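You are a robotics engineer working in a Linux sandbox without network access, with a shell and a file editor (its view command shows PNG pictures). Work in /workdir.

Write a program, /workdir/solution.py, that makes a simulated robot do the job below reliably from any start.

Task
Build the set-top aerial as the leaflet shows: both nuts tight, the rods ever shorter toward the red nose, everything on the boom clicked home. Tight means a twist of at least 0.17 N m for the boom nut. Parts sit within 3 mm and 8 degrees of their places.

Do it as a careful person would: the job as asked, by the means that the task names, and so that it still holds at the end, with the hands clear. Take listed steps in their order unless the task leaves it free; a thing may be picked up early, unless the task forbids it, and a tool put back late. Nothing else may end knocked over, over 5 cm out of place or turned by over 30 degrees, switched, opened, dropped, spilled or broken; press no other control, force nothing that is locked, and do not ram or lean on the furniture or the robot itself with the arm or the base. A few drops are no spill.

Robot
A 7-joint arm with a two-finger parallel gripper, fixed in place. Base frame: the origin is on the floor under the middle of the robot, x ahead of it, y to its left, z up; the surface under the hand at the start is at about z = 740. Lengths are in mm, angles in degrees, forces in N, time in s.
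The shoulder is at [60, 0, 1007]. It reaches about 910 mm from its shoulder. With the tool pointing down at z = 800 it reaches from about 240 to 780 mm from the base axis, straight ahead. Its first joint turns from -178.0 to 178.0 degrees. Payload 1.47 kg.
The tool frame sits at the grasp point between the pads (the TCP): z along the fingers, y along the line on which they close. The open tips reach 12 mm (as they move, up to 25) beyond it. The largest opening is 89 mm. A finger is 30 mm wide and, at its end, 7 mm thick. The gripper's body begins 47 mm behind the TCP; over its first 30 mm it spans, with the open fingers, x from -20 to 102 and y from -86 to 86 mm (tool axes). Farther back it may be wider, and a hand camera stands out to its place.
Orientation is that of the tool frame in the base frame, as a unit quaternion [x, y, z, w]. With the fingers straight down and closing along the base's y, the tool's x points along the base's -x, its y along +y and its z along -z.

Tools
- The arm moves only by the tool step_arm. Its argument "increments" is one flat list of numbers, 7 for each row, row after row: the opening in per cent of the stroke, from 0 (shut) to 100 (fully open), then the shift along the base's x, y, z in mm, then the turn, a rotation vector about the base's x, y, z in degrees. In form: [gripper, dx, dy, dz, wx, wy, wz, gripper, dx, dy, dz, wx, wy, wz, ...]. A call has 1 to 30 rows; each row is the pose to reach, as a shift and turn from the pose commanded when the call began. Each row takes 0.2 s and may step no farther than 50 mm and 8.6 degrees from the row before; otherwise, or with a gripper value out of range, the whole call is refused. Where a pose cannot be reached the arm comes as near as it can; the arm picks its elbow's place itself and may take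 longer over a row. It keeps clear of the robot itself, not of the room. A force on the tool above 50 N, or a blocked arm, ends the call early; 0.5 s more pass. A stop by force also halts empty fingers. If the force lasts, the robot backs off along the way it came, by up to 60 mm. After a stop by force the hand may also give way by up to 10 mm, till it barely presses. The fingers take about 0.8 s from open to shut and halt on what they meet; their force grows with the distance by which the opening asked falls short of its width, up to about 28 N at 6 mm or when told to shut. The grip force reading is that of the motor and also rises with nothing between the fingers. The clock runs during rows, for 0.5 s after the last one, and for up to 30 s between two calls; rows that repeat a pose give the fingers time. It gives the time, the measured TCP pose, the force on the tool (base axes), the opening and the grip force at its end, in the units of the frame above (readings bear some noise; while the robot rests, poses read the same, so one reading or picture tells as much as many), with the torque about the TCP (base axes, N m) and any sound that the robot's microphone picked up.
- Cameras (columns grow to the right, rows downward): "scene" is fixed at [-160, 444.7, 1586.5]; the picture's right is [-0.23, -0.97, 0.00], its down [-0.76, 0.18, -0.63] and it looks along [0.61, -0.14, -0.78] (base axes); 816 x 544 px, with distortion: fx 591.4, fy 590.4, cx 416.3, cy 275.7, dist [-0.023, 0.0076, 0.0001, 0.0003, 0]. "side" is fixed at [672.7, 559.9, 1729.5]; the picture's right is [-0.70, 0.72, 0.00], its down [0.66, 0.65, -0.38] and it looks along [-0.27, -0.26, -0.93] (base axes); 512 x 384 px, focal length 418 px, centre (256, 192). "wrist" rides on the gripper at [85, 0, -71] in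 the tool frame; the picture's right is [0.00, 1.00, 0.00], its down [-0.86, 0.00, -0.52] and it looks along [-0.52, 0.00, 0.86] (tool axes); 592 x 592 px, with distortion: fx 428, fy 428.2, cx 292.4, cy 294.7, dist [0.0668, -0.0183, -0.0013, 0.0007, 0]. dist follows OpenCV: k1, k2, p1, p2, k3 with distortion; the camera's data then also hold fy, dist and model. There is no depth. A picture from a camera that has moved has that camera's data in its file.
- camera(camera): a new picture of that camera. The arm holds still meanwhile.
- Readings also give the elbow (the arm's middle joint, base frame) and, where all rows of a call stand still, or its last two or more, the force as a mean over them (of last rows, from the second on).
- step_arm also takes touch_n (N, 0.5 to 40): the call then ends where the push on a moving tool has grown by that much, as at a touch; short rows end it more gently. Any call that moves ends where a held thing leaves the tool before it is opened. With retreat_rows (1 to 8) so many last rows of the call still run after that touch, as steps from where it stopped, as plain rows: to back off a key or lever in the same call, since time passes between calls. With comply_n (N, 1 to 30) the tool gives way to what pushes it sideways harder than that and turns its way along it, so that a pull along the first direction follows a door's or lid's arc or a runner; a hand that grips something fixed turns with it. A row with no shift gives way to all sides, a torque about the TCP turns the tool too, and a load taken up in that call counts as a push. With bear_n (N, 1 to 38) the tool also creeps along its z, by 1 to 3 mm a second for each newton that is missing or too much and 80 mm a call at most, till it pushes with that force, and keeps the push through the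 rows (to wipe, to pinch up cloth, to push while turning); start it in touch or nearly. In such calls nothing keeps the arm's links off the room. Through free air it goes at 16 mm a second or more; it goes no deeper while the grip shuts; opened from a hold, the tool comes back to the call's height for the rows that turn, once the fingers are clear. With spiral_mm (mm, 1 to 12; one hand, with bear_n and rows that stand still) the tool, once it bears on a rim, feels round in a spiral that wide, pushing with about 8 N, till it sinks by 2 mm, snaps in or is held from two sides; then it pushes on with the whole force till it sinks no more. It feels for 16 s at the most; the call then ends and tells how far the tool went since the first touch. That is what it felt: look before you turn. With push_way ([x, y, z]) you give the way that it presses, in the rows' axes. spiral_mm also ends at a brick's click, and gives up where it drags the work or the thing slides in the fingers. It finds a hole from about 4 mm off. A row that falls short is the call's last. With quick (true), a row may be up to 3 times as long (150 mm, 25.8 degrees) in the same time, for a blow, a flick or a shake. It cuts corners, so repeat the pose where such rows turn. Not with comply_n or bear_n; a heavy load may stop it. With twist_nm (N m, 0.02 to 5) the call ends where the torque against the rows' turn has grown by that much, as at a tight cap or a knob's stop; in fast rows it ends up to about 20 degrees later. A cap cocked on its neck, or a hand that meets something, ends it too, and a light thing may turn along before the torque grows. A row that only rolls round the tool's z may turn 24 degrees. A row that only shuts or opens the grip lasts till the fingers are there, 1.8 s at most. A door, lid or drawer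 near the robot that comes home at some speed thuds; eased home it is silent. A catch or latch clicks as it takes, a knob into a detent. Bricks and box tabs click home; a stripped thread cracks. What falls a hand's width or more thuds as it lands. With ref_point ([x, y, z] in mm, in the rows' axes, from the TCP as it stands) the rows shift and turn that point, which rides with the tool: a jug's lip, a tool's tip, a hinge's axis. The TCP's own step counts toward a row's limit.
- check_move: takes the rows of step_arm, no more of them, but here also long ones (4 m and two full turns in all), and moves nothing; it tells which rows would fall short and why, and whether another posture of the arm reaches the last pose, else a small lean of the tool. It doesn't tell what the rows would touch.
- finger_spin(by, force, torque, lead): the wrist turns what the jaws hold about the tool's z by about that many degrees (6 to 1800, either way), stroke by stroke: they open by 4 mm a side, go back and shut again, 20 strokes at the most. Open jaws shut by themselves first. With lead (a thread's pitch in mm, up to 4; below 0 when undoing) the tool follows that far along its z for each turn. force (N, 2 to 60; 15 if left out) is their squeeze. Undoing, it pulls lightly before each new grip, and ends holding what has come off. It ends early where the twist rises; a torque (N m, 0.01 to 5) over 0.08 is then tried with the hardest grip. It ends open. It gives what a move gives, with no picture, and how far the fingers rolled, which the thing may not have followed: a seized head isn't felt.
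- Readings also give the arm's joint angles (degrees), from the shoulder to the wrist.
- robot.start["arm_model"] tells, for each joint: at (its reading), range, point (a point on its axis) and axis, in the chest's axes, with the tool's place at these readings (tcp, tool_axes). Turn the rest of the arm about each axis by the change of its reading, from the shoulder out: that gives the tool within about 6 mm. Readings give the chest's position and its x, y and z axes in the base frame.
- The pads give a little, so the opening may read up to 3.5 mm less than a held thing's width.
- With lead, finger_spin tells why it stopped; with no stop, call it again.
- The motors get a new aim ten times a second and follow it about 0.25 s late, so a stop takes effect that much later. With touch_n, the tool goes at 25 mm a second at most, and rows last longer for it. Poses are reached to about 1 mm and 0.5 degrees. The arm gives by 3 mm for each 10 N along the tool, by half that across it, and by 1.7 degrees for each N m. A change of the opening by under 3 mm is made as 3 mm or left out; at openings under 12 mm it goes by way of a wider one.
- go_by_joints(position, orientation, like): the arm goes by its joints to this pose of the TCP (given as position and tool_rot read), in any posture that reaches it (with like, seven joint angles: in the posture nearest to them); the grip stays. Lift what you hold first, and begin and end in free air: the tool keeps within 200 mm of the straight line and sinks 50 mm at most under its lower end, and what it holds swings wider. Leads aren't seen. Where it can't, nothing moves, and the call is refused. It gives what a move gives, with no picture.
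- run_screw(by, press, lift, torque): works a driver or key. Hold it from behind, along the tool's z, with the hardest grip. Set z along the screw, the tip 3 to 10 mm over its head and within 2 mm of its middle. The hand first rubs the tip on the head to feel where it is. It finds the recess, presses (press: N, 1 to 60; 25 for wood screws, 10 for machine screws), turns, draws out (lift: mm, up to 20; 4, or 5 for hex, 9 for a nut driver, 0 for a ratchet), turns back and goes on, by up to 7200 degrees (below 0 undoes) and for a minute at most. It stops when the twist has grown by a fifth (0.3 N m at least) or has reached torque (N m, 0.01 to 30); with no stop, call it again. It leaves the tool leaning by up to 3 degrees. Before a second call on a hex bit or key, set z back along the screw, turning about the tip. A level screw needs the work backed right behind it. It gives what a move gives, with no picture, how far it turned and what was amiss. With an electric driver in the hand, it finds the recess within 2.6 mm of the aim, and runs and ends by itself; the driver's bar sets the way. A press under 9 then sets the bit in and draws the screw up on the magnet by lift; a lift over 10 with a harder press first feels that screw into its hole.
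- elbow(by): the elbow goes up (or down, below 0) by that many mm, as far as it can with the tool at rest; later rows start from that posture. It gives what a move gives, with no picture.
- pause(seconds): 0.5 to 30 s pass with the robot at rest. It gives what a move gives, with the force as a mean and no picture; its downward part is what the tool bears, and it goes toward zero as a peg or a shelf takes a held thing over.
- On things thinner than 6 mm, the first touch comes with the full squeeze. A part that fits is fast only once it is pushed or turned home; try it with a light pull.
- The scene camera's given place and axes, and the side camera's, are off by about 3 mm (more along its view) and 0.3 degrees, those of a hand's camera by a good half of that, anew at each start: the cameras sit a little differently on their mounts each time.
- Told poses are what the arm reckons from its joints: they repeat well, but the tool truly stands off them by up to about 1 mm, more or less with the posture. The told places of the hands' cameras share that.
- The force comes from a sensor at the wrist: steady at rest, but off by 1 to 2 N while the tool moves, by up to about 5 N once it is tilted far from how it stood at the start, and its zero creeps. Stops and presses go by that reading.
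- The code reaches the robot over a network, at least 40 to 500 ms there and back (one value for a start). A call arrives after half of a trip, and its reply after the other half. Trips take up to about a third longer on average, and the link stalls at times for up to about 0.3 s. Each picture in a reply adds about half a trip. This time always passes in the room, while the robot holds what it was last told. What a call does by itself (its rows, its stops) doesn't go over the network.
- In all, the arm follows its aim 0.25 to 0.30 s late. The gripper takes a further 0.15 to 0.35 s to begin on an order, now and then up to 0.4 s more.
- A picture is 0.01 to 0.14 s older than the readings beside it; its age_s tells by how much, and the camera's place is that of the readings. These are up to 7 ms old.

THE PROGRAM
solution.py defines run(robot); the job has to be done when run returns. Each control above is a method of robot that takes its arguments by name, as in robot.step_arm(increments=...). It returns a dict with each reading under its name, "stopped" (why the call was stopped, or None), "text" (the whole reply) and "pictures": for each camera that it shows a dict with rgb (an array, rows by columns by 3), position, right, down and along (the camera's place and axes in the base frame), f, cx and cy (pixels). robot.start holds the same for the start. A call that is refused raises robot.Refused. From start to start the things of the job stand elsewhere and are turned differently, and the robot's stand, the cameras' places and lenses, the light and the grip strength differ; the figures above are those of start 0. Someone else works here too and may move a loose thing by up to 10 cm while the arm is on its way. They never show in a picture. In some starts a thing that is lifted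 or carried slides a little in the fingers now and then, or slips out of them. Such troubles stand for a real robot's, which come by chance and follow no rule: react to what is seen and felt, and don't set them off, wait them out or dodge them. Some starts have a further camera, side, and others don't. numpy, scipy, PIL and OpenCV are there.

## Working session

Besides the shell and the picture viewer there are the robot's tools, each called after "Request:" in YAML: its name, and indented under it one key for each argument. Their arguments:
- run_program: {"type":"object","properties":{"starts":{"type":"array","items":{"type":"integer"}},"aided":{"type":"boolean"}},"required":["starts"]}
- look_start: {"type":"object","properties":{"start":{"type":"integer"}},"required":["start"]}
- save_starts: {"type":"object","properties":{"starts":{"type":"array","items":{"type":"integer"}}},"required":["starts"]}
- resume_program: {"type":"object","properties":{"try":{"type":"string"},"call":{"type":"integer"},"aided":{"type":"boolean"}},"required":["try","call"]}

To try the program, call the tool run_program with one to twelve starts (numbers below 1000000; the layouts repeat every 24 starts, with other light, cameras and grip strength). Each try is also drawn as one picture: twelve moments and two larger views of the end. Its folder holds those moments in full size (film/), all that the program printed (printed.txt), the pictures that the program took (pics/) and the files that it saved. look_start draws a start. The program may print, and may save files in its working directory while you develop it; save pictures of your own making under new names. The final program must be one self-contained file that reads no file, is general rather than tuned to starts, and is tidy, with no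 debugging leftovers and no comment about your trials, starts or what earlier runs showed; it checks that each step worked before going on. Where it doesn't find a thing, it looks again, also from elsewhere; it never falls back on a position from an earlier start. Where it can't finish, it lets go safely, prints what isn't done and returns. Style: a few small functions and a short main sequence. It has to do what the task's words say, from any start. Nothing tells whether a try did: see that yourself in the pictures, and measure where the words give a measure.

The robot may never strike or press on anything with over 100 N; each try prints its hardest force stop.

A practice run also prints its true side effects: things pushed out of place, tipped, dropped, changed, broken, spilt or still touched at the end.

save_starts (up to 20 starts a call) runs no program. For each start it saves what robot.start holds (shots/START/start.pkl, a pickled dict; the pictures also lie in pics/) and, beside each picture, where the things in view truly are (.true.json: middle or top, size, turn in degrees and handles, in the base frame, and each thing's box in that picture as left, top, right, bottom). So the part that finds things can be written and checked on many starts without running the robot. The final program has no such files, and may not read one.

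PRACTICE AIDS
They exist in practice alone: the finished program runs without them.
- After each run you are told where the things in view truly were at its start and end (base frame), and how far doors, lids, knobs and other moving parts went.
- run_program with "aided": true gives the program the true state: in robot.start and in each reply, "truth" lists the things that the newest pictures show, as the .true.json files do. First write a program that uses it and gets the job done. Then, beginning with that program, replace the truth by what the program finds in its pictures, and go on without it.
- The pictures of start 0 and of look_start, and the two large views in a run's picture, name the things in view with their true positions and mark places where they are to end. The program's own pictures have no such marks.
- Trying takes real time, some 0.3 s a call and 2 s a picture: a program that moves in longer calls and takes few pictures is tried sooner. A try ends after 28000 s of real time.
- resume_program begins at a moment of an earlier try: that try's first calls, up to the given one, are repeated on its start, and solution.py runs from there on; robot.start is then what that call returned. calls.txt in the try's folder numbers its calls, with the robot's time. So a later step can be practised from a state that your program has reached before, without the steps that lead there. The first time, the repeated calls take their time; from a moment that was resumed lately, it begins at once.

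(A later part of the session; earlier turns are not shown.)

```bash
cd /workdir && sed -n '190,210p' runs/063_start277/calls.txt | awk '{printf "%s:%s:%s ", $1,$2,$4}'; echo; sed -n '163,180p' runs/064_start277/calls.txt | awk '{printf "%s:%s:%s ", $1,$2,$4}'; echo; cat > dev_resume2.py <<'E'
def run(robot):
    r=robot.start; print({k:r[k] for k in r if k not in ('pictures','truth','arm_model','text')}); print(r['text'][:600])
E
cp dev_resume2.py solution.py
```

```text
190:629.5:camera 191:632.5:step_arm 192:633.5:step_arm 193:633.5:camera 194:635.0:step_arm 195:636.6:step_arm 196:638.4:step_arm 197:639.2:step_arm 198:640.8:step_arm 199:641.6:step_arm 200:644.5:step_arm 201:645.9:step_arm 202:647.3:step_arm 203:648.7:step_arm 204:650.1:step_arm 205:651.9:step_arm 206:653.5:step_arm 207:658.1:step_arm 208:660.1:step_arm 209:660.1:camera 210:664.8:step_arm 
163:579.4:camera 164:582.3:step_arm 165:583.3:step_arm 166:583.4:camera 167:584.9:step_arm 168:586.5:step_arm 169:588.3:step_arm 170:589.1:step_arm 171:590.7:step_arm 172:591.5:step_arm 173:596.0:step_arm 174:598.4:step_arm 175:599.8:step_arm 176:601.4:step_arm 177:602.9:step_arm 178:604.6:step_arm 179:609.3:step_arm 180:611.5:step_arm 
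```

```bash
cd /workdir && cp v/sol_i.py solution.py && cmp solution.py runs/063_start287/solution.py && echo "same as tested"
```

```text
same as tested
```

Request:
run_program:
  starts: [288,289,290,291,292,293,294,295,296,297,298,299]

```text
start 288: the program ran to its end; ended at 1206 s after 524 calls; force stops 0; side effects: none; picture: runs/065_start288/film.png
truly, at the start (base frame, mm): aerial boom middle [358.0, 275.0, 763.0], turned -45.0 degrees; boom pillar middle [261.0, 426.0, 768.0], turned 43.0 degrees; boom pillar middle [324.0, 404.0, 768.0], turned 44.0 degrees; boom nut middle [642.0, 367.0, 754.0], turned -160.0 degrees; boom nut middle [438.0, 264.0, 754.0], turned -132.0 degrees; aerial rod middle [647.0, 209.0, 760.0], turned -45.0 degrees; aerial rod middle [306.0, 550.0, 760.0], turned -45.0 degrees; aerial rod middle [701.0, 155.0, 760.0], turned -45.0 degrees; aerial rod middle [252.0, 603.0, 760.0], turned -45.0 degrees; aerial rod middle [594.0, 242.0, 757.0], turned -57.0 degrees; aerial rod middle [225.0, 630.0, 760.0], turned -45.0 degrees; aerial rod middle [279.0, 576.0, 760.0], turned -45.0 degrees; aerial rod middle [674.0, 182.0, 760.0], turned -45.0 degrees; twin-rod reflector middle [505.0, 499.0, 779.0], turned 45.0 degrees; terminal box middle [307.0, 493.0, 760.0], turned -138.0 degrees; terminal box lid middle [433.0, 317.0, 755.0], turned -45.0 degrees
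truly, at the end (base frame, mm): aerial boom middle [470.0, 399.0, 809.0], turned -45.0 degrees; boom pillar middle [548.0, 322.0, 782.0], turned 5.0 degrees; boom pillar middle [392.0, 480.0, 782.0], turned 35.0 degrees; boom nut middle [391.0, 479.0, 822.0], turned -179.0 degrees; boom nut middle [548.0, 322.0, 822.0], turned -152.0 degrees; aerial rod middle [412.0, 458.0, 818.0], turned -45.0 degrees; aerial rod middle [434.0, 436.0, 818.0], turned 135.0 degrees; aerial rod middle [457.0, 413.0, 818.0], turned -45.0 degrees; aerial rod middle [480.0, 390.0, 818.0], turned -45.0 degrees; aerial rod middle [502.0, 368.0, 818.0], turned 135.0 degrees; aerial rod middle [525.0, 345.0, 818.0], turned -45.0 degrees; aerial rod middle [570.0, 300.0, 818.0], turned -45.0 degrees; aerial rod middle [593.0, 277.0, 818.0], turned -45.0 degrees; twin-rod reflector middle [345.0, 525.0, 837.0], turned -45.0 degrees; terminal box middle [368.0, 502.0, 822.0], turned 135.0 degrees; terminal box lid middle [368.0, 502.0, 839.0], turned -44.0 degrees
The aerial is built.

start 289: the program ran to its end; ended at 1343 s after 584 calls; force stops 0; side effects: none; picture: runs/065_start289/film.png
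truly, at the start (base frame, mm): aerial boom middle [402.0, 329.0, 763.0], turned -45.0 degrees; boom pillar middle [225.0, 518.0, 768.0], turned -100.0 degrees; boom pillar middle [402.0, 438.0, 768.0], turned -20.0 degrees; boom nut middle [511.0, 295.0, 754.0], turned -10.0 degrees; boom nut middle [733.0, 368.0, 754.0], turned 52.0 degrees; aerial rod middle [682.0, 244.0, 760.0], turned -45.0 degrees; aerial rod middle [342.0, 585.0, 760.0], turned -45.0 degrees; aerial rod middle [736.0, 190.0, 760.0], turned -45.0 degrees; aerial rod middle [288.0, 639.0, 760.0], turned -45.0 degrees; aerial rod middle [655.0, 271.0, 760.0], turned -45.0 degrees; aerial rod middle [185.0, 592.0, 757.0], turned -43.0 degrees; aerial rod middle [315.0, 612.0, 760.0], turned -45.0 degrees; aerial rod middle [709.0, 217.0, 760.0], turned -45.0 degrees; twin-rod reflector middle [541.0, 534.0, 779.0], turned 45.0 degrees; terminal box middle [438.0, 226.0, 758.0], turned -108.0 degrees; terminal box lid middle [468.0, 352.0, 755.0], turned -45.0 degrees
truly, at the end (base frame, mm): aerial boom middle [506.0, 433.0, 809.0], turned -45.0 degrees; boom pillar middle [584.0, 357.0, 782.0], turned -141.0 degrees; boom pillar middle [426.0, 514.0, 782.0], turned -18.0 degrees; boom nut middle [426.0, 514.0, 822.0], turned -39.0 degrees; boom nut middle [584.0, 357.0, 822.0], turned -34.0 degrees; aerial rod middle [447.0, 492.0, 818.0], turned -45.0 degrees; aerial rod middle [470.0, 469.0, 818.0], turned 135.0 degrees; aerial rod middle [493.0, 446.0, 818.0], turned -45.0 degrees; aerial rod middle [515.0, 424.0, 818.0], turned -45.0 degrees; aerial rod middle [538.0, 401.0, 818.0], turned -45.0 degrees; aerial rod middle [561.0, 379.0, 818.0], turned 135.0 degrees; aerial rod middle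 [606.0, 334.0, 818.0], turned -45.0 degrees; aerial rod middle [629.0, 311.0, 818.0], turned -45.0 degrees; twin-rod reflector middle [381.0, 558.0, 837.0], turned -44.0 degrees; terminal box middle [403.0, 535.0, 822.0], turned 135.0 degrees; terminal box lid middle [403.0, 535.0, 839.0], turned -44.0 degrees
The rod 180 needs another try: the rod 180 is not where it should be.
The aerial is built.

start 290: the program ran to its end; ended at 1182 s after 546 calls; force stops 0; side effects: none; picture: runs/065_start290/film.png
truly, at the start (base frame, mm): aerial boom middle [402.0, 400.0, 763.0], turned -45.0 degrees; boom pillar middle [348.0, 516.0, 768.0], turned -71.0 degrees; boom pillar middle [431.0, 294.0, 760.0], turned 179.0 degrees; boom nut middle [483.0, 386.0, 754.0], turned -138.0 degrees; boom nut middle [582.0, 345.0, 754.0], turned -12.0 degrees; aerial rod middle [682.0, 315.0, 760.0], turned -45.0 degrees; aerial rod middle [341.0, 656.0, 760.0], turned -45.0 degrees; aerial rod middle [736.0, 261.0, 760.0], turned -45.0 degrees; aerial rod middle [288.0, 709.0, 760.0], turned -45.0 degrees; aerial rod middle [655.0, 342.0, 760.0], turned -45.0 degrees; aerial rod middle [261.0, 736.0, 760.0], turned -45.0 degrees; aerial rod middle [314.0, 682.0, 760.0], turned -45.0 degrees; aerial rod middle [709.0, 288.0, 760.0], turned -45.0 degrees; twin-rod reflector middle [542.0, 578.0, 779.0], turned -136.0 degrees; terminal box middle [428.0, 463.0, 764.0], turned -45.0 degrees; terminal box lid middle [452.0, 415.0, 755.0], turned -48.0 degrees
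truly, at the end (base frame, mm): aerial boom middle [508.0, 506.0, 809.0], turned -45.0 degrees; boom pillar middle [427.0, 585.0, 782.0], turned -76.0 degrees; boom pillar middle [584.0, 429.0, 782.0], turned -180.0 degrees; boom nut middle [584.0, 428.0, 822.0], turned -137.0 degrees; boom nut middle [427.0, 585.0, 822.0], turned -132.0 degrees; aerial rod middle [449.0, 565.0, 818.0], turned -45.0 degrees; aerial rod middle [471.0, 542.0, 818.0], turned 135.0 degrees; aerial rod middle [494.0, 520.0, 818.0], turned -45.0 degrees; aerial rod middle [517.0, 497.0, 818.0], turned -45.0 degrees; aerial rod middle [539.0, 474.0, 818.0], turned 135.0 degrees; aerial rod middle [562.0, 452.0, 818.0], turned -45.0 degrees; aerial rod middle [607.0, 407.0, 818.0], turned -45.0 degrees; aerial rod middle [630.0, 384.0, 818.0], turned -45.0 degrees; twin-rod reflector middle [382.0, 631.0, 837.0], turned 135.0 degrees; terminal box middle [405.0, 609.0, 822.0], turned -45.0 degrees; terminal box lid middle [405.0, 609.0, 839.0], turned -45.0 degrees
The boom needs another try: the fingers missed it.
The aerial is built.

start 291: the program ran to its end; ended at 1612 s after 769 calls; force stops 0; side effects: none; picture: runs/065_start291/film.png
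truly, at the start (base frame, mm): aerial boom middle [367.0, 294.0, 763.0], turned -45.0 degrees; boom pillar middle [319.0, 504.0, 768.0], turned -118.0 degrees; boom pillar middle [331.0, 446.0, 768.0], turned -59.0 degrees; boom nut middle [423.0, 185.0, 754.0], turned -59.0 degrees; boom nut middle [516.0, 234.0, 754.0], turned -45.0 degrees; aerial rod middle [647.0, 209.0, 760.0], turned -45.0 degrees; aerial rod middle [306.0, 550.0, 760.0], turned -45.0 degrees; aerial rod middle [726.0, 123.0, 754.0], turned -32.0 degrees; aerial rod middle [252.0, 603.0, 760.0], turned -45.0 degrees; aerial rod middle [620.0, 236.0, 760.0], turned -45.0 degrees; aerial rod middle [160.0, 589.0, 757.0], turned 147.0 degrees; aerial rod middle [279.0, 576.0, 760.0], turned -45.0 degrees; aerial rod middle [674.0, 182.0, 760.0], turned -45.0 degrees; twin-rod reflector middle [514.0, 499.0, 779.0], turned 50.0 degrees; terminal box middle [377.0, 543.0, 760.0], turned 114.0 degrees; terminal box lid middle [612.0, 292.0, 755.0], turned -38.0 degrees
truly, at the end (base frame, mm): aerial boom middle [472.0, 398.0, 809.0], turned -45.0 degrees; boom pillar middle [549.0, 321.0, 782.0], turned -150.0 degrees; boom pillar middle [393.0, 478.0, 782.0], turned -61.0 degrees; boom nut middle [549.0, 321.0, 822.0], turned -90.0 degrees; boom nut middle [392.0, 478.0, 822.0], turned 34.0 degrees; aerial rod middle [414.0, 456.0, 818.0], turned -45.0 degrees; aerial rod middle [436.0, 434.0, 818.0], turned 135.0 degrees; aerial rod middle [459.0, 411.0, 818.0], turned -45.0 degrees; aerial rod middle [481.0, 388.0, 818.0], turned -45.0 degrees; aerial rod middle [504.0, 366.0, 818.0], turned -45.0 degrees; aerial rod middle [527.0, 343.0, 818.0], turned 135.0 degrees; aerial rod middle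 [572.0, 298.0, 818.0], turned -45.0 degrees; aerial rod middle [594.0, 275.0, 818.0], turned -45.0 degrees; twin-rod reflector middle [347.0, 523.0, 837.0], turned 135.0 degrees; terminal box middle [370.0, 500.0, 822.0], turned 135.0 degrees; terminal box lid middle [370.0, 500.0, 839.0], turned 135.0 degrees
The nut needs another try: the hand was stopped on its way.
The nut has dropped out of the fingers.
The rod 160 needs another try: the hand was stopped on its way.
The rod 160 has dropped out of the fingers.
The rod 160 needs another try: the hand was stopped on its way.
The rod 160 needs another try: the hand was stopped on its way.
The rod 120 needs another try: the hand was stopped on its way.
The rod 120 has dropped out of the fingers.
The aerial is built.

start 292: the program ran to its end; ended at 1386 s after 560 calls; force stops 0; side effects: none; picture: runs/065_start292/film.png
truly, at the start (base frame, mm): aerial boom middle [402.0, 329.0, 763.0], turned -45.0 degrees; boom pillar middle [316.0, 490.0, 768.0], turned 180.0 degrees; boom pillar middle [408.0, 567.0, 768.0], turned 57.0 degrees; boom nut middle [699.0, 370.0, 754.0], turned -58.0 degrees; boom nut middle [561.0, 241.0, 754.0], turned 121.0 degrees; aerial rod middle [682.0, 244.0, 760.0], turned -45.0 degrees; aerial rod middle [341.0, 585.0, 760.0], turned -45.0 degrees; aerial rod middle [736.0, 191.0, 760.0], turned -45.0 degrees; aerial rod middle [288.0, 639.0, 760.0], turned -45.0 degrees; aerial rod middle [655.0, 271.0, 760.0], turned -45.0 degrees; aerial rod middle [261.0, 665.0, 760.0], turned -45.0 degrees; aerial rod middle [314.0, 612.0, 760.0], turned -45.0 degrees; aerial rod middle [709.0, 217.0, 760.0], turned -45.0 degrees; twin-rod reflector middle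 [541.0, 534.0, 779.0], turned 45.0 degrees; terminal box middle [329.0, 319.0, 754.0], turned -135.0 degrees; terminal box lid middle [468.0, 352.0, 755.0], turned -45.0 degrees
truly, at the end (base frame, mm): aerial boom middle [508.0, 433.0, 809.0], turned -45.0 degrees; boom pillar middle [585.0, 356.0, 782.0], turned 141.0 degrees; boom pillar middle [428.0, 513.0, 782.0], turned 50.0 degrees; boom nut middle [585.0, 356.0, 822.0], turned -143.0 degrees; boom nut middle [428.0, 513.0, 822.0], turned 95.0 degrees; aerial rod middle [449.0, 492.0, 818.0], turned -45.0 degrees; aerial rod middle [472.0, 469.0, 818.0], turned -45.0 degrees; aerial rod middle [495.0, 446.0, 818.0], turned -45.0 degrees; aerial rod middle [517.0, 424.0, 818.0], turned -45.0 degrees; aerial rod middle [540.0, 401.0, 818.0], turned -45.0 degrees; aerial rod middle [562.0, 378.0, 818.0], turned -45.0 degrees; aerial rod middle [608.0, 333.0, 818.0], turned -45.0 degrees; aerial rod middle [630.0, 310.0, 818.0], turned -45.0 degrees; twin-rod reflector middle [383.0, 558.0, 837.0], turned -45.0 degrees; terminal box middle [406.0, 535.0, 822.0], turned 135.0 degrees; terminal box lid middle [406.0, 535.0, 839.0], turned -45.0 degrees
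The aerial is built.

start 293: the program ran to its end; ended at 1403 s after 657 calls; force stops 0; side effects: none; picture: runs/065_start293/film.png
truly, at the start (base frame, mm): aerial boom middle [402.0, 329.0, 763.0], turned -45.0 degrees; boom pillar middle [367.0, 543.0, 768.0], turned -131.0 degrees; boom pillar middle [428.0, 225.0, 760.0], turned 155.0 degrees; boom nut middle [509.0, 311.0, 754.0], turned -45.0 degrees; boom nut middle [551.0, 269.0, 754.0], turned -45.0 degrees; aerial rod middle [682.0, 244.0, 760.0], turned -45.0 degrees; aerial rod middle [311.0, 555.0, 757.0], turned -44.0 degrees; aerial rod middle [736.0, 191.0, 760.0], turned -45.0 degrees; aerial rod middle [288.0, 639.0, 760.0], turned -45.0 degrees; aerial rod middle [655.0, 271.0, 760.0], turned -45.0 degrees; aerial rod middle [220.0, 678.0, 753.0], turned 135.0 degrees; aerial rod middle [314.0, 612.0, 760.0], turned -45.0 degrees; aerial rod middle [709.0, 217.0, 760.0], turned -45.0 degrees; twin-rod reflector middle [541.0, 534.0, 779.0], turned 45.0 degrees; terminal box middle [411.0, 381.0, 760.0], turned -135.0 degrees; terminal box lid middle [468.0, 352.0, 755.0], turned -45.0 degrees
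truly, at the end (base frame, mm): aerial boom middle [508.0, 435.0, 809.0], turned -45.0 degrees; boom pillar middle [585.0, 357.0, 782.0], turned -153.0 degrees; boom pillar middle [428.0, 514.0, 782.0], turned 172.0 degrees; boom nut middle [428.0, 514.0, 822.0], turned -66.0 degrees; boom nut middle [585.0, 357.0, 822.0], turned -79.0 degrees; aerial rod middle [450.0, 493.0, 818.0], turned -45.0 degrees; aerial rod middle [472.0, 471.0, 818.0], turned -45.0 degrees; aerial rod middle [495.0, 448.0, 818.0], turned -45.0 degrees; aerial rod middle [517.0, 426.0, 818.0], turned -45.0 degrees; aerial rod middle [540.0, 403.0, 818.0], turned -45.0 degrees; aerial rod middle [563.0, 380.0, 818.0], turned 135.0 degrees; aerial rod middle [608.0, 335.0, 818.0], turned -45.0 degrees; aerial rod middle [631.0, 312.0, 818.0], turned -45.0 degrees; twin-rod reflector middle [383.0, 560.0, 837.0], turned -45.0 degrees; terminal box middle [406.0, 537.0, 822.0], turned 135.0 degrees; terminal box lid middle [406.0, 537.0, 839.0], turned -46.0 degrees
The pillar needs another try: something lies in the way.
The nut needs another try: the fingers missed it.
The lid needs another try: something lies in the way.
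The rod 160 needs another try: the rod 160 is not where it should be.
The aerial is built.

start 294: the program ran to its end; ended at 1291 s after 487 calls; force stops 0; side effects: none; picture: runs/065_start294/film.png
truly, at the start (base frame, mm): aerial boom middle [296.0, 294.0, 763.0], turned -45.0 degrees; boom pillar middle [136.0, 441.0, 768.0], turned -108.0 degrees; boom pillar middle [253.0, 423.0, 768.0], turned -117.0 degrees; boom nut middle [494.0, 223.0, 754.0], turned 115.0 degrees; boom nut middle [477.0, 168.0, 754.0], turned -70.0 degrees; aerial rod middle [576.0, 209.0, 760.0], turned -45.0 degrees; aerial rod middle [235.0, 550.0, 760.0], turned -45.0 degrees; aerial rod middle [630.0, 155.0, 760.0], turned -45.0 degrees; aerial rod middle [181.0, 603.0, 760.0], turned -45.0 degrees; aerial rod middle [298.0, 234.0, 757.0], turned -135.0 degrees; aerial rod middle [155.0, 630.0, 760.0], turned -45.0 degrees; aerial rod middle [208.0, 576.0, 760.0], turned -45.0 degrees; aerial rod middle [603.0, 182.0, 760.0], turned -45.0 degrees; twin-rod reflector middle [435.0, 499.0, 779.0], turned 45.0 degrees; terminal box middle [322.0, 357.0, 764.0], turned -45.0 degrees; terminal box lid middle [373.0, 306.0, 755.0], turned -54.0 degrees
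truly, at the end (base frame, mm): aerial boom middle [402.0, 398.0, 809.0], turned -45.0 degrees; boom pillar middle [322.0, 478.0, 782.0], turned -144.0 degrees; boom pillar middle [479.0, 322.0, 782.0], turned -149.0 degrees; boom nut middle [322.0, 478.0, 822.0], turned 143.0 degrees; boom nut middle [478.0, 321.0, 822.0], turned -66.0 degrees; aerial rod middle [343.0, 457.0, 818.0], turned -45.0 degrees; aerial rod middle [366.0, 434.0, 818.0], turned -45.0 degrees; aerial rod middle [388.0, 411.0, 818.0], turned -45.0 degrees; aerial rod middle [411.0, 389.0, 818.0], turned -45.0 degrees; aerial rod middle [434.0, 366.0, 818.0], turned -45.0 degrees; aerial rod middle [456.0, 343.0, 818.0], turned -45.0 degrees; aerial rod middle [501.0, 298.0, 818.0], turned -45.0 degrees; aerial rod middle [524.0, 276.0, 818.0], turned -45.0 degrees; twin-rod reflector middle [277.0, 523.0, 837.0], turned -45.0 degrees; terminal box middle [299.0, 501.0, 822.0], turned -45.0 degrees; terminal box lid middle [299.0, 501.0, 839.0], turned -45.0 degrees
The lid needs another try: something lies in the way.
The rod 200 needs another try: something lies in the way.
The aerial is built.

start 295: the program ran to its end; ended at 1332 s after 552 calls; force stops 0; side effects: none; picture: runs/065_start295/film.png
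truly, at the start (base frame, mm): aerial boom middle [296.0, 364.0, 763.0], turned -45.0 degrees; boom pillar middle [247.0, 549.0, 768.0], turned -106.0 degrees; boom pillar middle [312.0, 621.0, 768.0], turned 165.0 degrees; boom nut middle [560.0, 410.0, 754.0], turned 98.0 degrees; boom nut middle [448.0, 276.0, 754.0], turned 145.0 degrees; aerial rod middle [576.0, 280.0, 760.0], turned -45.0 degrees; aerial rod middle [175.0, 561.0, 757.0], turned 131.0 degrees; aerial rod middle [630.0, 226.0, 760.0], turned -45.0 degrees; aerial rod middle [181.0, 674.0, 760.0], turned -45.0 degrees; aerial rod middle [549.0, 306.0, 760.0], turned -45.0 degrees; aerial rod middle [155.0, 701.0, 760.0], turned -45.0 degrees; aerial rod middle [208.0, 647.0, 760.0], turned -45.0 degrees; aerial rod middle [603.0, 253.0, 760.0], turned -45.0 degrees; twin-rod reflector middle [452.0, 547.0, 779.0], turned 50.0 degrees; terminal box middle [213.0, 382.0, 758.0], turned 167.0 degrees; terminal box lid middle [418.0, 342.0, 755.0], turned -10.0 degrees
truly, at the end (base frame, mm): aerial boom middle [401.0, 470.0, 809.0], turned -45.0 degrees; boom pillar middle [322.0, 550.0, 782.0], turned -118.0 degrees; boom pillar middle [478.0, 392.0, 782.0], turned 134.0 degrees; boom nut middle [321.0, 549.0, 822.0], turned 175.0 degrees; boom nut middle [477.0, 391.0, 822.0], turned 117.0 degrees; aerial rod middle [342.0, 528.0, 818.0], turned -45.0 degrees; aerial rod middle [365.0, 506.0, 818.0], turned -45.0 degrees; aerial rod middle [387.0, 483.0, 818.0], turned -45.0 degrees; aerial rod middle [410.0, 460.0, 818.0], turned -45.0 degrees; aerial rod middle [432.0, 438.0, 818.0], turned 135.0 degrees; aerial rod middle [455.0, 415.0, 818.0], turned -45.0 degrees; aerial rod middle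 [500.0, 370.0, 818.0], turned -46.0 degrees; aerial rod middle [523.0, 347.0, 818.0], turned -45.0 degrees; twin-rod reflector middle [276.0, 595.0, 837.0], turned -45.0 degrees; terminal box middle [298.0, 572.0, 822.0], turned 135.0 degrees; terminal box lid middle [298.0, 572.0, 839.0], turned -45.0 degrees
The aerial is built.

start 296: the program ran to its end; ended at 1425 s after 624 calls; force stops 0; side effects: none; picture: runs/065_start296/film.png
truly, at the start (base frame, mm): aerial boom middle [261.0, 400.0, 763.0], turned -45.0 degrees; boom pillar middle [44.0, 716.0, 760.0], turned 93.0 degrees; boom pillar middle [225.0, 629.0, 768.0], turned 85.0 degrees; boom nut middle [397.0, 335.0, 754.0], turned 127.0 degrees; boom nut middle [495.0, 400.0, 754.0], turned -37.0 degrees; aerial rod middle [541.0, 315.0, 760.0], turned -45.0 degrees; aerial rod middle [200.0, 656.0, 760.0], turned -45.0 degrees; aerial rod middle [595.0, 261.0, 760.0], turned -45.0 degrees; aerial rod middle [146.0, 709.0, 760.0], turned -45.0 degrees; aerial rod middle [514.0, 342.0, 760.0], turned -45.0 degrees; aerial rod middle [130.0, 797.0, 753.0], turned 139.0 degrees; aerial rod middle [173.0, 682.0, 760.0], turned -45.0 degrees; aerial rod middle [568.0, 288.0, 760.0], turned -45.0 degrees; twin-rod reflector middle [399.0, 605.0, 779.0], turned 45.0 degrees; terminal box middle [236.0, 519.0, 760.0], turned 77.0 degrees; terminal box lid middle [293.0, 429.0, 755.0], turned -161.0 degrees
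truly, at the end (base frame, mm): aerial boom middle [365.0, 504.0, 809.0], turned -45.0 degrees; boom pillar middle [442.0, 428.0, 782.0], turned 52.0 degrees; boom pillar middle [285.0, 584.0, 782.0], turned 69.0 degrees; boom nut middle [285.0, 585.0, 822.0], turned 105.0 degrees; boom nut middle [442.0, 427.0, 822.0], turned -115.0 degrees; aerial rod middle [306.0, 563.0, 818.0], turned -45.0 degrees; aerial rod middle [329.0, 541.0, 818.0], turned -45.0 degrees; aerial rod middle [351.0, 518.0, 818.0], turned -45.0 degrees; aerial rod middle [374.0, 495.0, 818.0], turned -45.0 degrees; aerial rod middle [396.0, 472.0, 818.0], turned -45.0 degrees; aerial rod middle [419.0, 450.0, 818.0], turned -45.0 degrees; aerial rod middle [464.0, 404.0, 818.0], turned -45.0 degrees; aerial rod middle [486.0, 381.0, 818.0], turned -45.0 degrees; twin-rod reflector middle [240.0, 630.0, 837.0], turned -45.0 degrees; terminal box middle [263.0, 608.0, 822.0], turned 135.0 degrees; terminal box lid middle [263.0, 608.0, 839.0], turned 135.0 degrees
The rod 160 needs another try: it slipped out of the fingers.
The rod 160 has dropped out of the fingers.
The aerial is built.

start 297: the program ran to its end; ended at 1189 s after 547 calls; force stops 0; side effects: none; picture: runs/065_start297/film.png
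truly, at the start (base frame, mm): aerial boom middle [261.0, 400.0, 763.0], turned -45.0 degrees; boom pillar middle [121.0, 490.0, 768.0], turned 22.0 degrees; boom pillar middle [310.0, 276.0, 760.0], turned 162.0 degrees; boom nut middle [575.0, 455.0, 754.0], turned -13.0 degrees; boom nut middle [496.0, 386.0, 754.0], turned 103.0 degrees; aerial rod middle [541.0, 315.0, 760.0], turned -45.0 degrees; aerial rod middle [200.0, 656.0, 760.0], turned -45.0 degrees; aerial rod middle [595.0, 261.0, 760.0], turned -45.0 degrees; aerial rod middle [146.0, 709.0, 760.0], turned -45.0 degrees; aerial rod middle [514.0, 342.0, 760.0], turned -45.0 degrees; aerial rod middle [119.0, 736.0, 760.0], turned -45.0 degrees; aerial rod middle [173.0, 682.0, 760.0], turned -45.0 degrees; aerial rod middle [568.0, 288.0, 760.0], turned -45.0 degrees; twin-rod reflector middle [399.0, 605.0, 779.0], turned 45.0 degrees; terminal box middle [188.0, 569.0, 760.0], turned -64.0 degrees; terminal box lid middle [327.0, 423.0, 755.0], turned -45.0 degrees
truly, at the end (base frame, mm): aerial boom middle [364.0, 504.0, 809.0], turned -45.0 degrees; boom pillar middle [442.0, 428.0, 782.0], turned -14.0 degrees; boom pillar middle [285.0, 584.0, 782.0], turned -179.0 degrees; boom nut middle [442.0, 427.0, 822.0], turned -39.0 degrees; boom nut middle [285.0, 584.0, 822.0], turned 4.0 degrees; aerial rod middle [305.0, 562.0, 818.0], turned -45.0 degrees; aerial rod middle [328.0, 539.0, 818.0], turned 135.0 degrees; aerial rod middle [351.0, 517.0, 818.0], turned -45.0 degrees; aerial rod middle [374.0, 494.0, 818.0], turned -44.0 degrees; aerial rod middle [396.0, 472.0, 818.0], turned 135.0 degrees; aerial rod middle [419.0, 449.0, 818.0], turned -45.0 degrees; aerial rod middle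 [465.0, 404.0, 818.0], turned -45.0 degrees; aerial rod middle [487.0, 382.0, 818.0], turned -45.0 degrees; twin-rod reflector middle [239.0, 628.0, 837.0], turned -44.0 degrees; terminal box middle [261.0, 606.0, 822.0], turned 136.0 degrees; terminal box lid middle [261.0, 606.0, 839.0], turned -43.0 degrees
The aerial is built.

start 298: the program ran to its end; ended at 1488 s after 652 calls; force stops 0; side effects: none; picture: runs/065_start298/film.png
truly, at the start (base frame, mm): aerial boom middle [332.0, 329.0, 763.0], turned -45.0 degrees; boom pillar middle [280.0, 522.0, 768.0], turned 81.0 degrees; boom pillar middle [254.0, 470.0, 768.0], turned 180.0 degrees; boom nut middle [551.0, 303.0, 754.0], turned -62.0 degrees; boom nut middle [617.0, 359.0, 754.0], turned -143.0 degrees; aerial rod middle [612.0, 244.0, 760.0], turned -45.0 degrees; aerial rod middle [271.0, 585.0, 760.0], turned -45.0 degrees; aerial rod middle [665.0, 190.0, 760.0], turned -45.0 degrees; aerial rod middle [217.0, 639.0, 760.0], turned -45.0 degrees; aerial rod middle [585.0, 271.0, 760.0], turned -45.0 degrees; aerial rod middle [214.0, 691.0, 757.0], turned -44.0 degrees; aerial rod middle [217.0, 585.0, 757.0], turned -43.0 degrees; aerial rod middle [638.0, 217.0, 760.0], turned -45.0 degrees; twin-rod reflector middle [470.0, 534.0, 779.0], turned 45.0 degrees; terminal box middle [329.0, 259.0, 755.0], turned -135.0 degrees; terminal box lid middle [428.0, 295.0, 755.0], turned 88.0 degrees
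truly, at the end (base frame, mm): aerial boom middle [438.0, 435.0, 809.0], turned -45.0 degrees; boom pillar middle [357.0, 514.0, 782.0], turned 63.0 degrees; boom pillar middle [515.0, 357.0, 782.0], turned 134.0 degrees; boom nut middle [357.0, 514.0, 822.0], turned -131.0 degrees; boom nut middle [514.0, 357.0, 822.0], turned -160.0 degrees; aerial rod middle [379.0, 494.0, 818.0], turned -45.0 degrees; aerial rod middle [402.0, 471.0, 818.0], turned -45.0 degrees; aerial rod middle [424.0, 448.0, 818.0], turned -45.0 degrees; aerial rod middle [447.0, 426.0, 818.0], turned -45.0 degrees; aerial rod middle [469.0, 403.0, 818.0], turned -45.0 degrees; aerial rod middle [492.0, 381.0, 818.0], turned 135.0 degrees; aerial rod middle [537.0, 335.0, 818.0], turned 135.0 degrees; aerial rod middle [560.0, 313.0, 818.0], turned -45.0 degrees; twin-rod reflector middle [313.0, 560.0, 837.0], turned -46.0 degrees; terminal box middle [335.0, 538.0, 822.0], turned 135.0 degrees; terminal box lid middle [335.0, 538.0, 839.0], turned 134.0 degrees
The lid needs another try: it did not come away freely.
The lid has dropped out of the fingers.
The rod 180 needs another try: the hand was stopped on its way.
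The rod 180 has dropped out of the fingers.
The aerial is built.

start 299: the program ran to its end; ended at 1202 s after 555 calls; force stops 0; side effects: none; picture: runs/065_start299/film.png
truly, at the start (base frame, mm): aerial boom middle [332.0, 258.0, 763.0], turned -45.0 degrees; boom pillar middle [271.0, 378.0, 768.0], turned -154.0 degrees; boom pillar middle [276.0, 257.0, 768.0], turned -143.0 degrees; boom nut middle [477.0, 176.0, 754.0], turned -67.0 degrees; boom nut middle [628.0, 315.0, 754.0], turned 62.0 degrees; aerial rod middle [612.0, 173.0, 760.0], turned -45.0 degrees; aerial rod middle [271.0, 514.0, 760.0], turned -45.0 degrees; aerial rod middle [665.0, 120.0, 760.0], turned -45.0 degrees; aerial rod middle [217.0, 568.0, 760.0], turned -45.0 degrees; aerial rod middle [585.0, 200.0, 760.0], turned -45.0 degrees; aerial rod middle [132.0, 538.0, 757.0], turned -49.0 degrees; aerial rod middle [244.0, 541.0, 760.0], turned -45.0 degrees; aerial rod middle [638.0, 147.0, 760.0], turned -45.0 degrees; twin-rod reflector middle [470.0, 463.0, 779.0], turned 45.0 degrees; terminal box middle [325.0, 501.0, 760.0], turned -165.0 degrees; terminal box lid middle [361.0, 296.0, 755.0], turned 168.0 degrees
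truly, at the end (base frame, mm): aerial boom middle [437.0, 363.0, 809.0], turned -45.0 degrees; boom pillar middle [357.0, 444.0, 782.0], turned -165.0 degrees; boom pillar middle [514.0, 287.0, 782.0], turned -154.0 degrees; boom nut middle [514.0, 287.0, 822.0], turned -84.0 degrees; boom nut middle [357.0, 444.0, 822.0], turned 38.0 degrees; aerial rod middle [379.0, 422.0, 818.0], turned -45.0 degrees; aerial rod middle [401.0, 399.0, 818.0], turned -45.0 degrees; aerial rod middle [424.0, 377.0, 818.0], turned -45.0 degrees; aerial rod middle [447.0, 354.0, 818.0], turned -45.0 degrees; aerial rod middle [469.0, 331.0, 818.0], turned 135.0 degrees; aerial rod middle [492.0, 309.0, 818.0], turned 135.0 degrees; aerial rod middle [537.0, 264.0, 818.0], turned -45.0 degrees; aerial rod middle [560.0, 241.0, 818.0], turned -45.0 degrees; twin-rod reflector middle [312.0, 488.0, 837.0], turned -45.0 degrees; terminal box middle [335.0, 465.0, 822.0], turned 135.0 degrees; terminal box lid middle [335.0, 465.0, 839.0], turned 135.0 degrees
The aerial is built.
```

```bash
cd /workdir && cmp solution.py runs/065_start299/solution.py && cmp solution.py runs/063_start276/solution.py && echo "solution.py = tested version"; echo "drops:"; grep -c "has dropped" runs/063_*/printed.txt runs/065_*/printed.txt | grep -v ":0"; cat runs/063_*/printed.txt runs/065_*/printed.txt | grep -c "has dropped"; echo "missed grasps:"; cat runs/063_*/printed.txt runs/065_*/printed.txt | grep -c "fingers missed"; echo "built:"; cat runs/063_*/printed.txt runs/065_*/printed.txt | grep -c "is built"; cat runs/063_*/printed.txt runs/065_*/printed.txt | grep "another try" | sed 's/.*try: //; s/the [a-z]* [0-9 ]*is not/X is not/' | sort | uniq -c; grep -n "^import\|^from" solution.py; wc -l solution.py
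```

```text
solution.py = tested version
drops:
runs/063_start277/printed.txt:2
runs/063_start279/printed.txt:1
runs/063_start284/printed.txt:1
runs/063_start286/printed.txt:3
runs/065_start291/printed.txt:3
runs/065_start296/printed.txt:1
runs/065_start298/printed.txt:2
13
missed grasps:
4
built:
23
      5 X is not where it should be.
      1 it did not come away freely.
      1 it slipped out of the fingers.
     13 something lies in the way.
      4 the fingers missed it.
     14 the hand was stopped on its way.
6:import collections
7:import contextlib
8:import functools
9:import itertools
11:import cv2
12:import numpy as np
13:from scipy.spatial import cKDTree
14:from scipy.spatial.distance import cdist
15:from scipy.spatial.transform import Rotation
2125 solution.py
```

View /workdir/runs/065_start291/film.png

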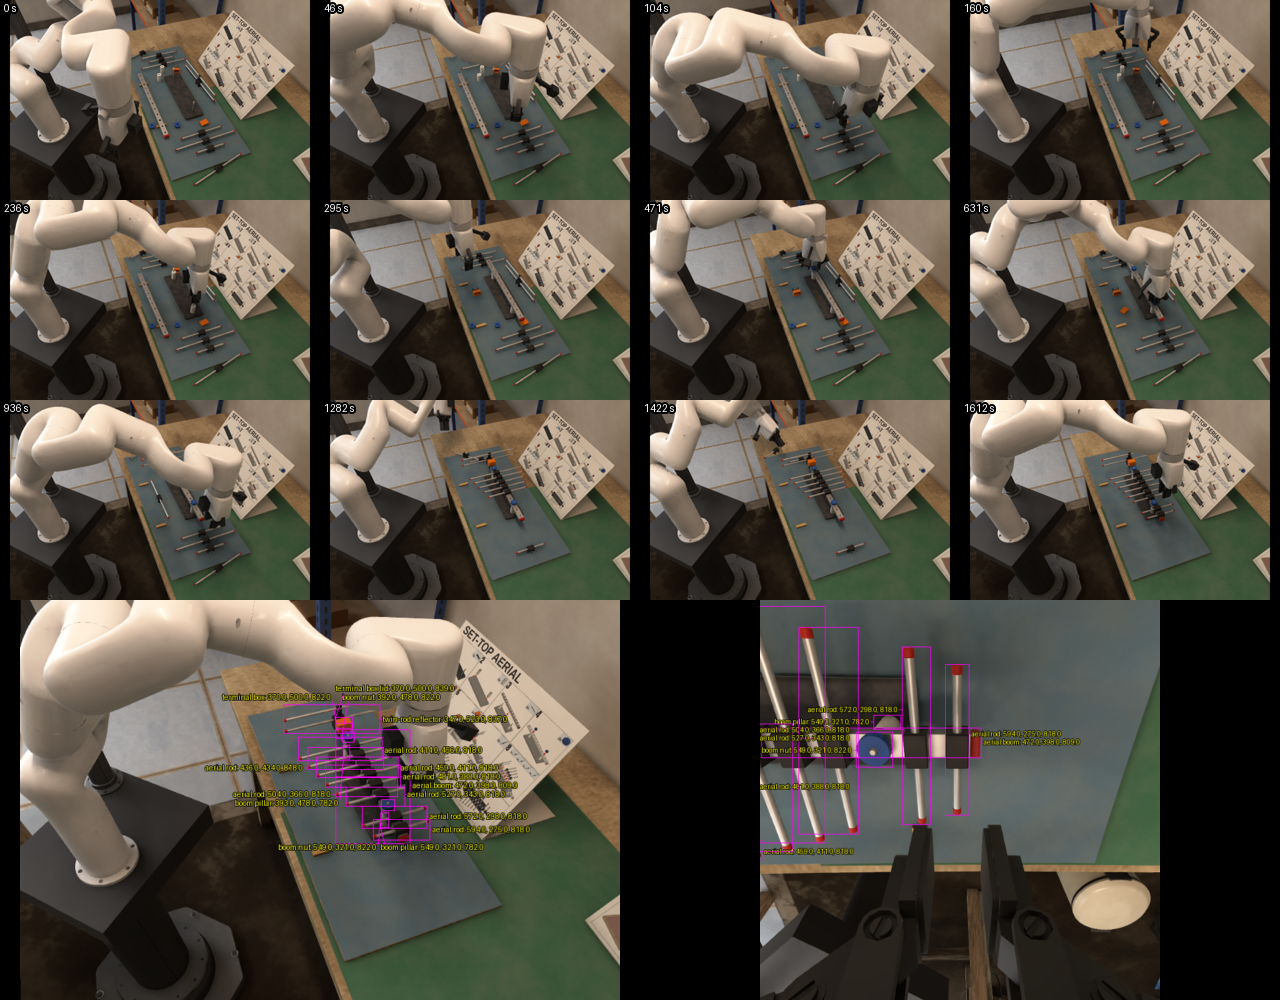

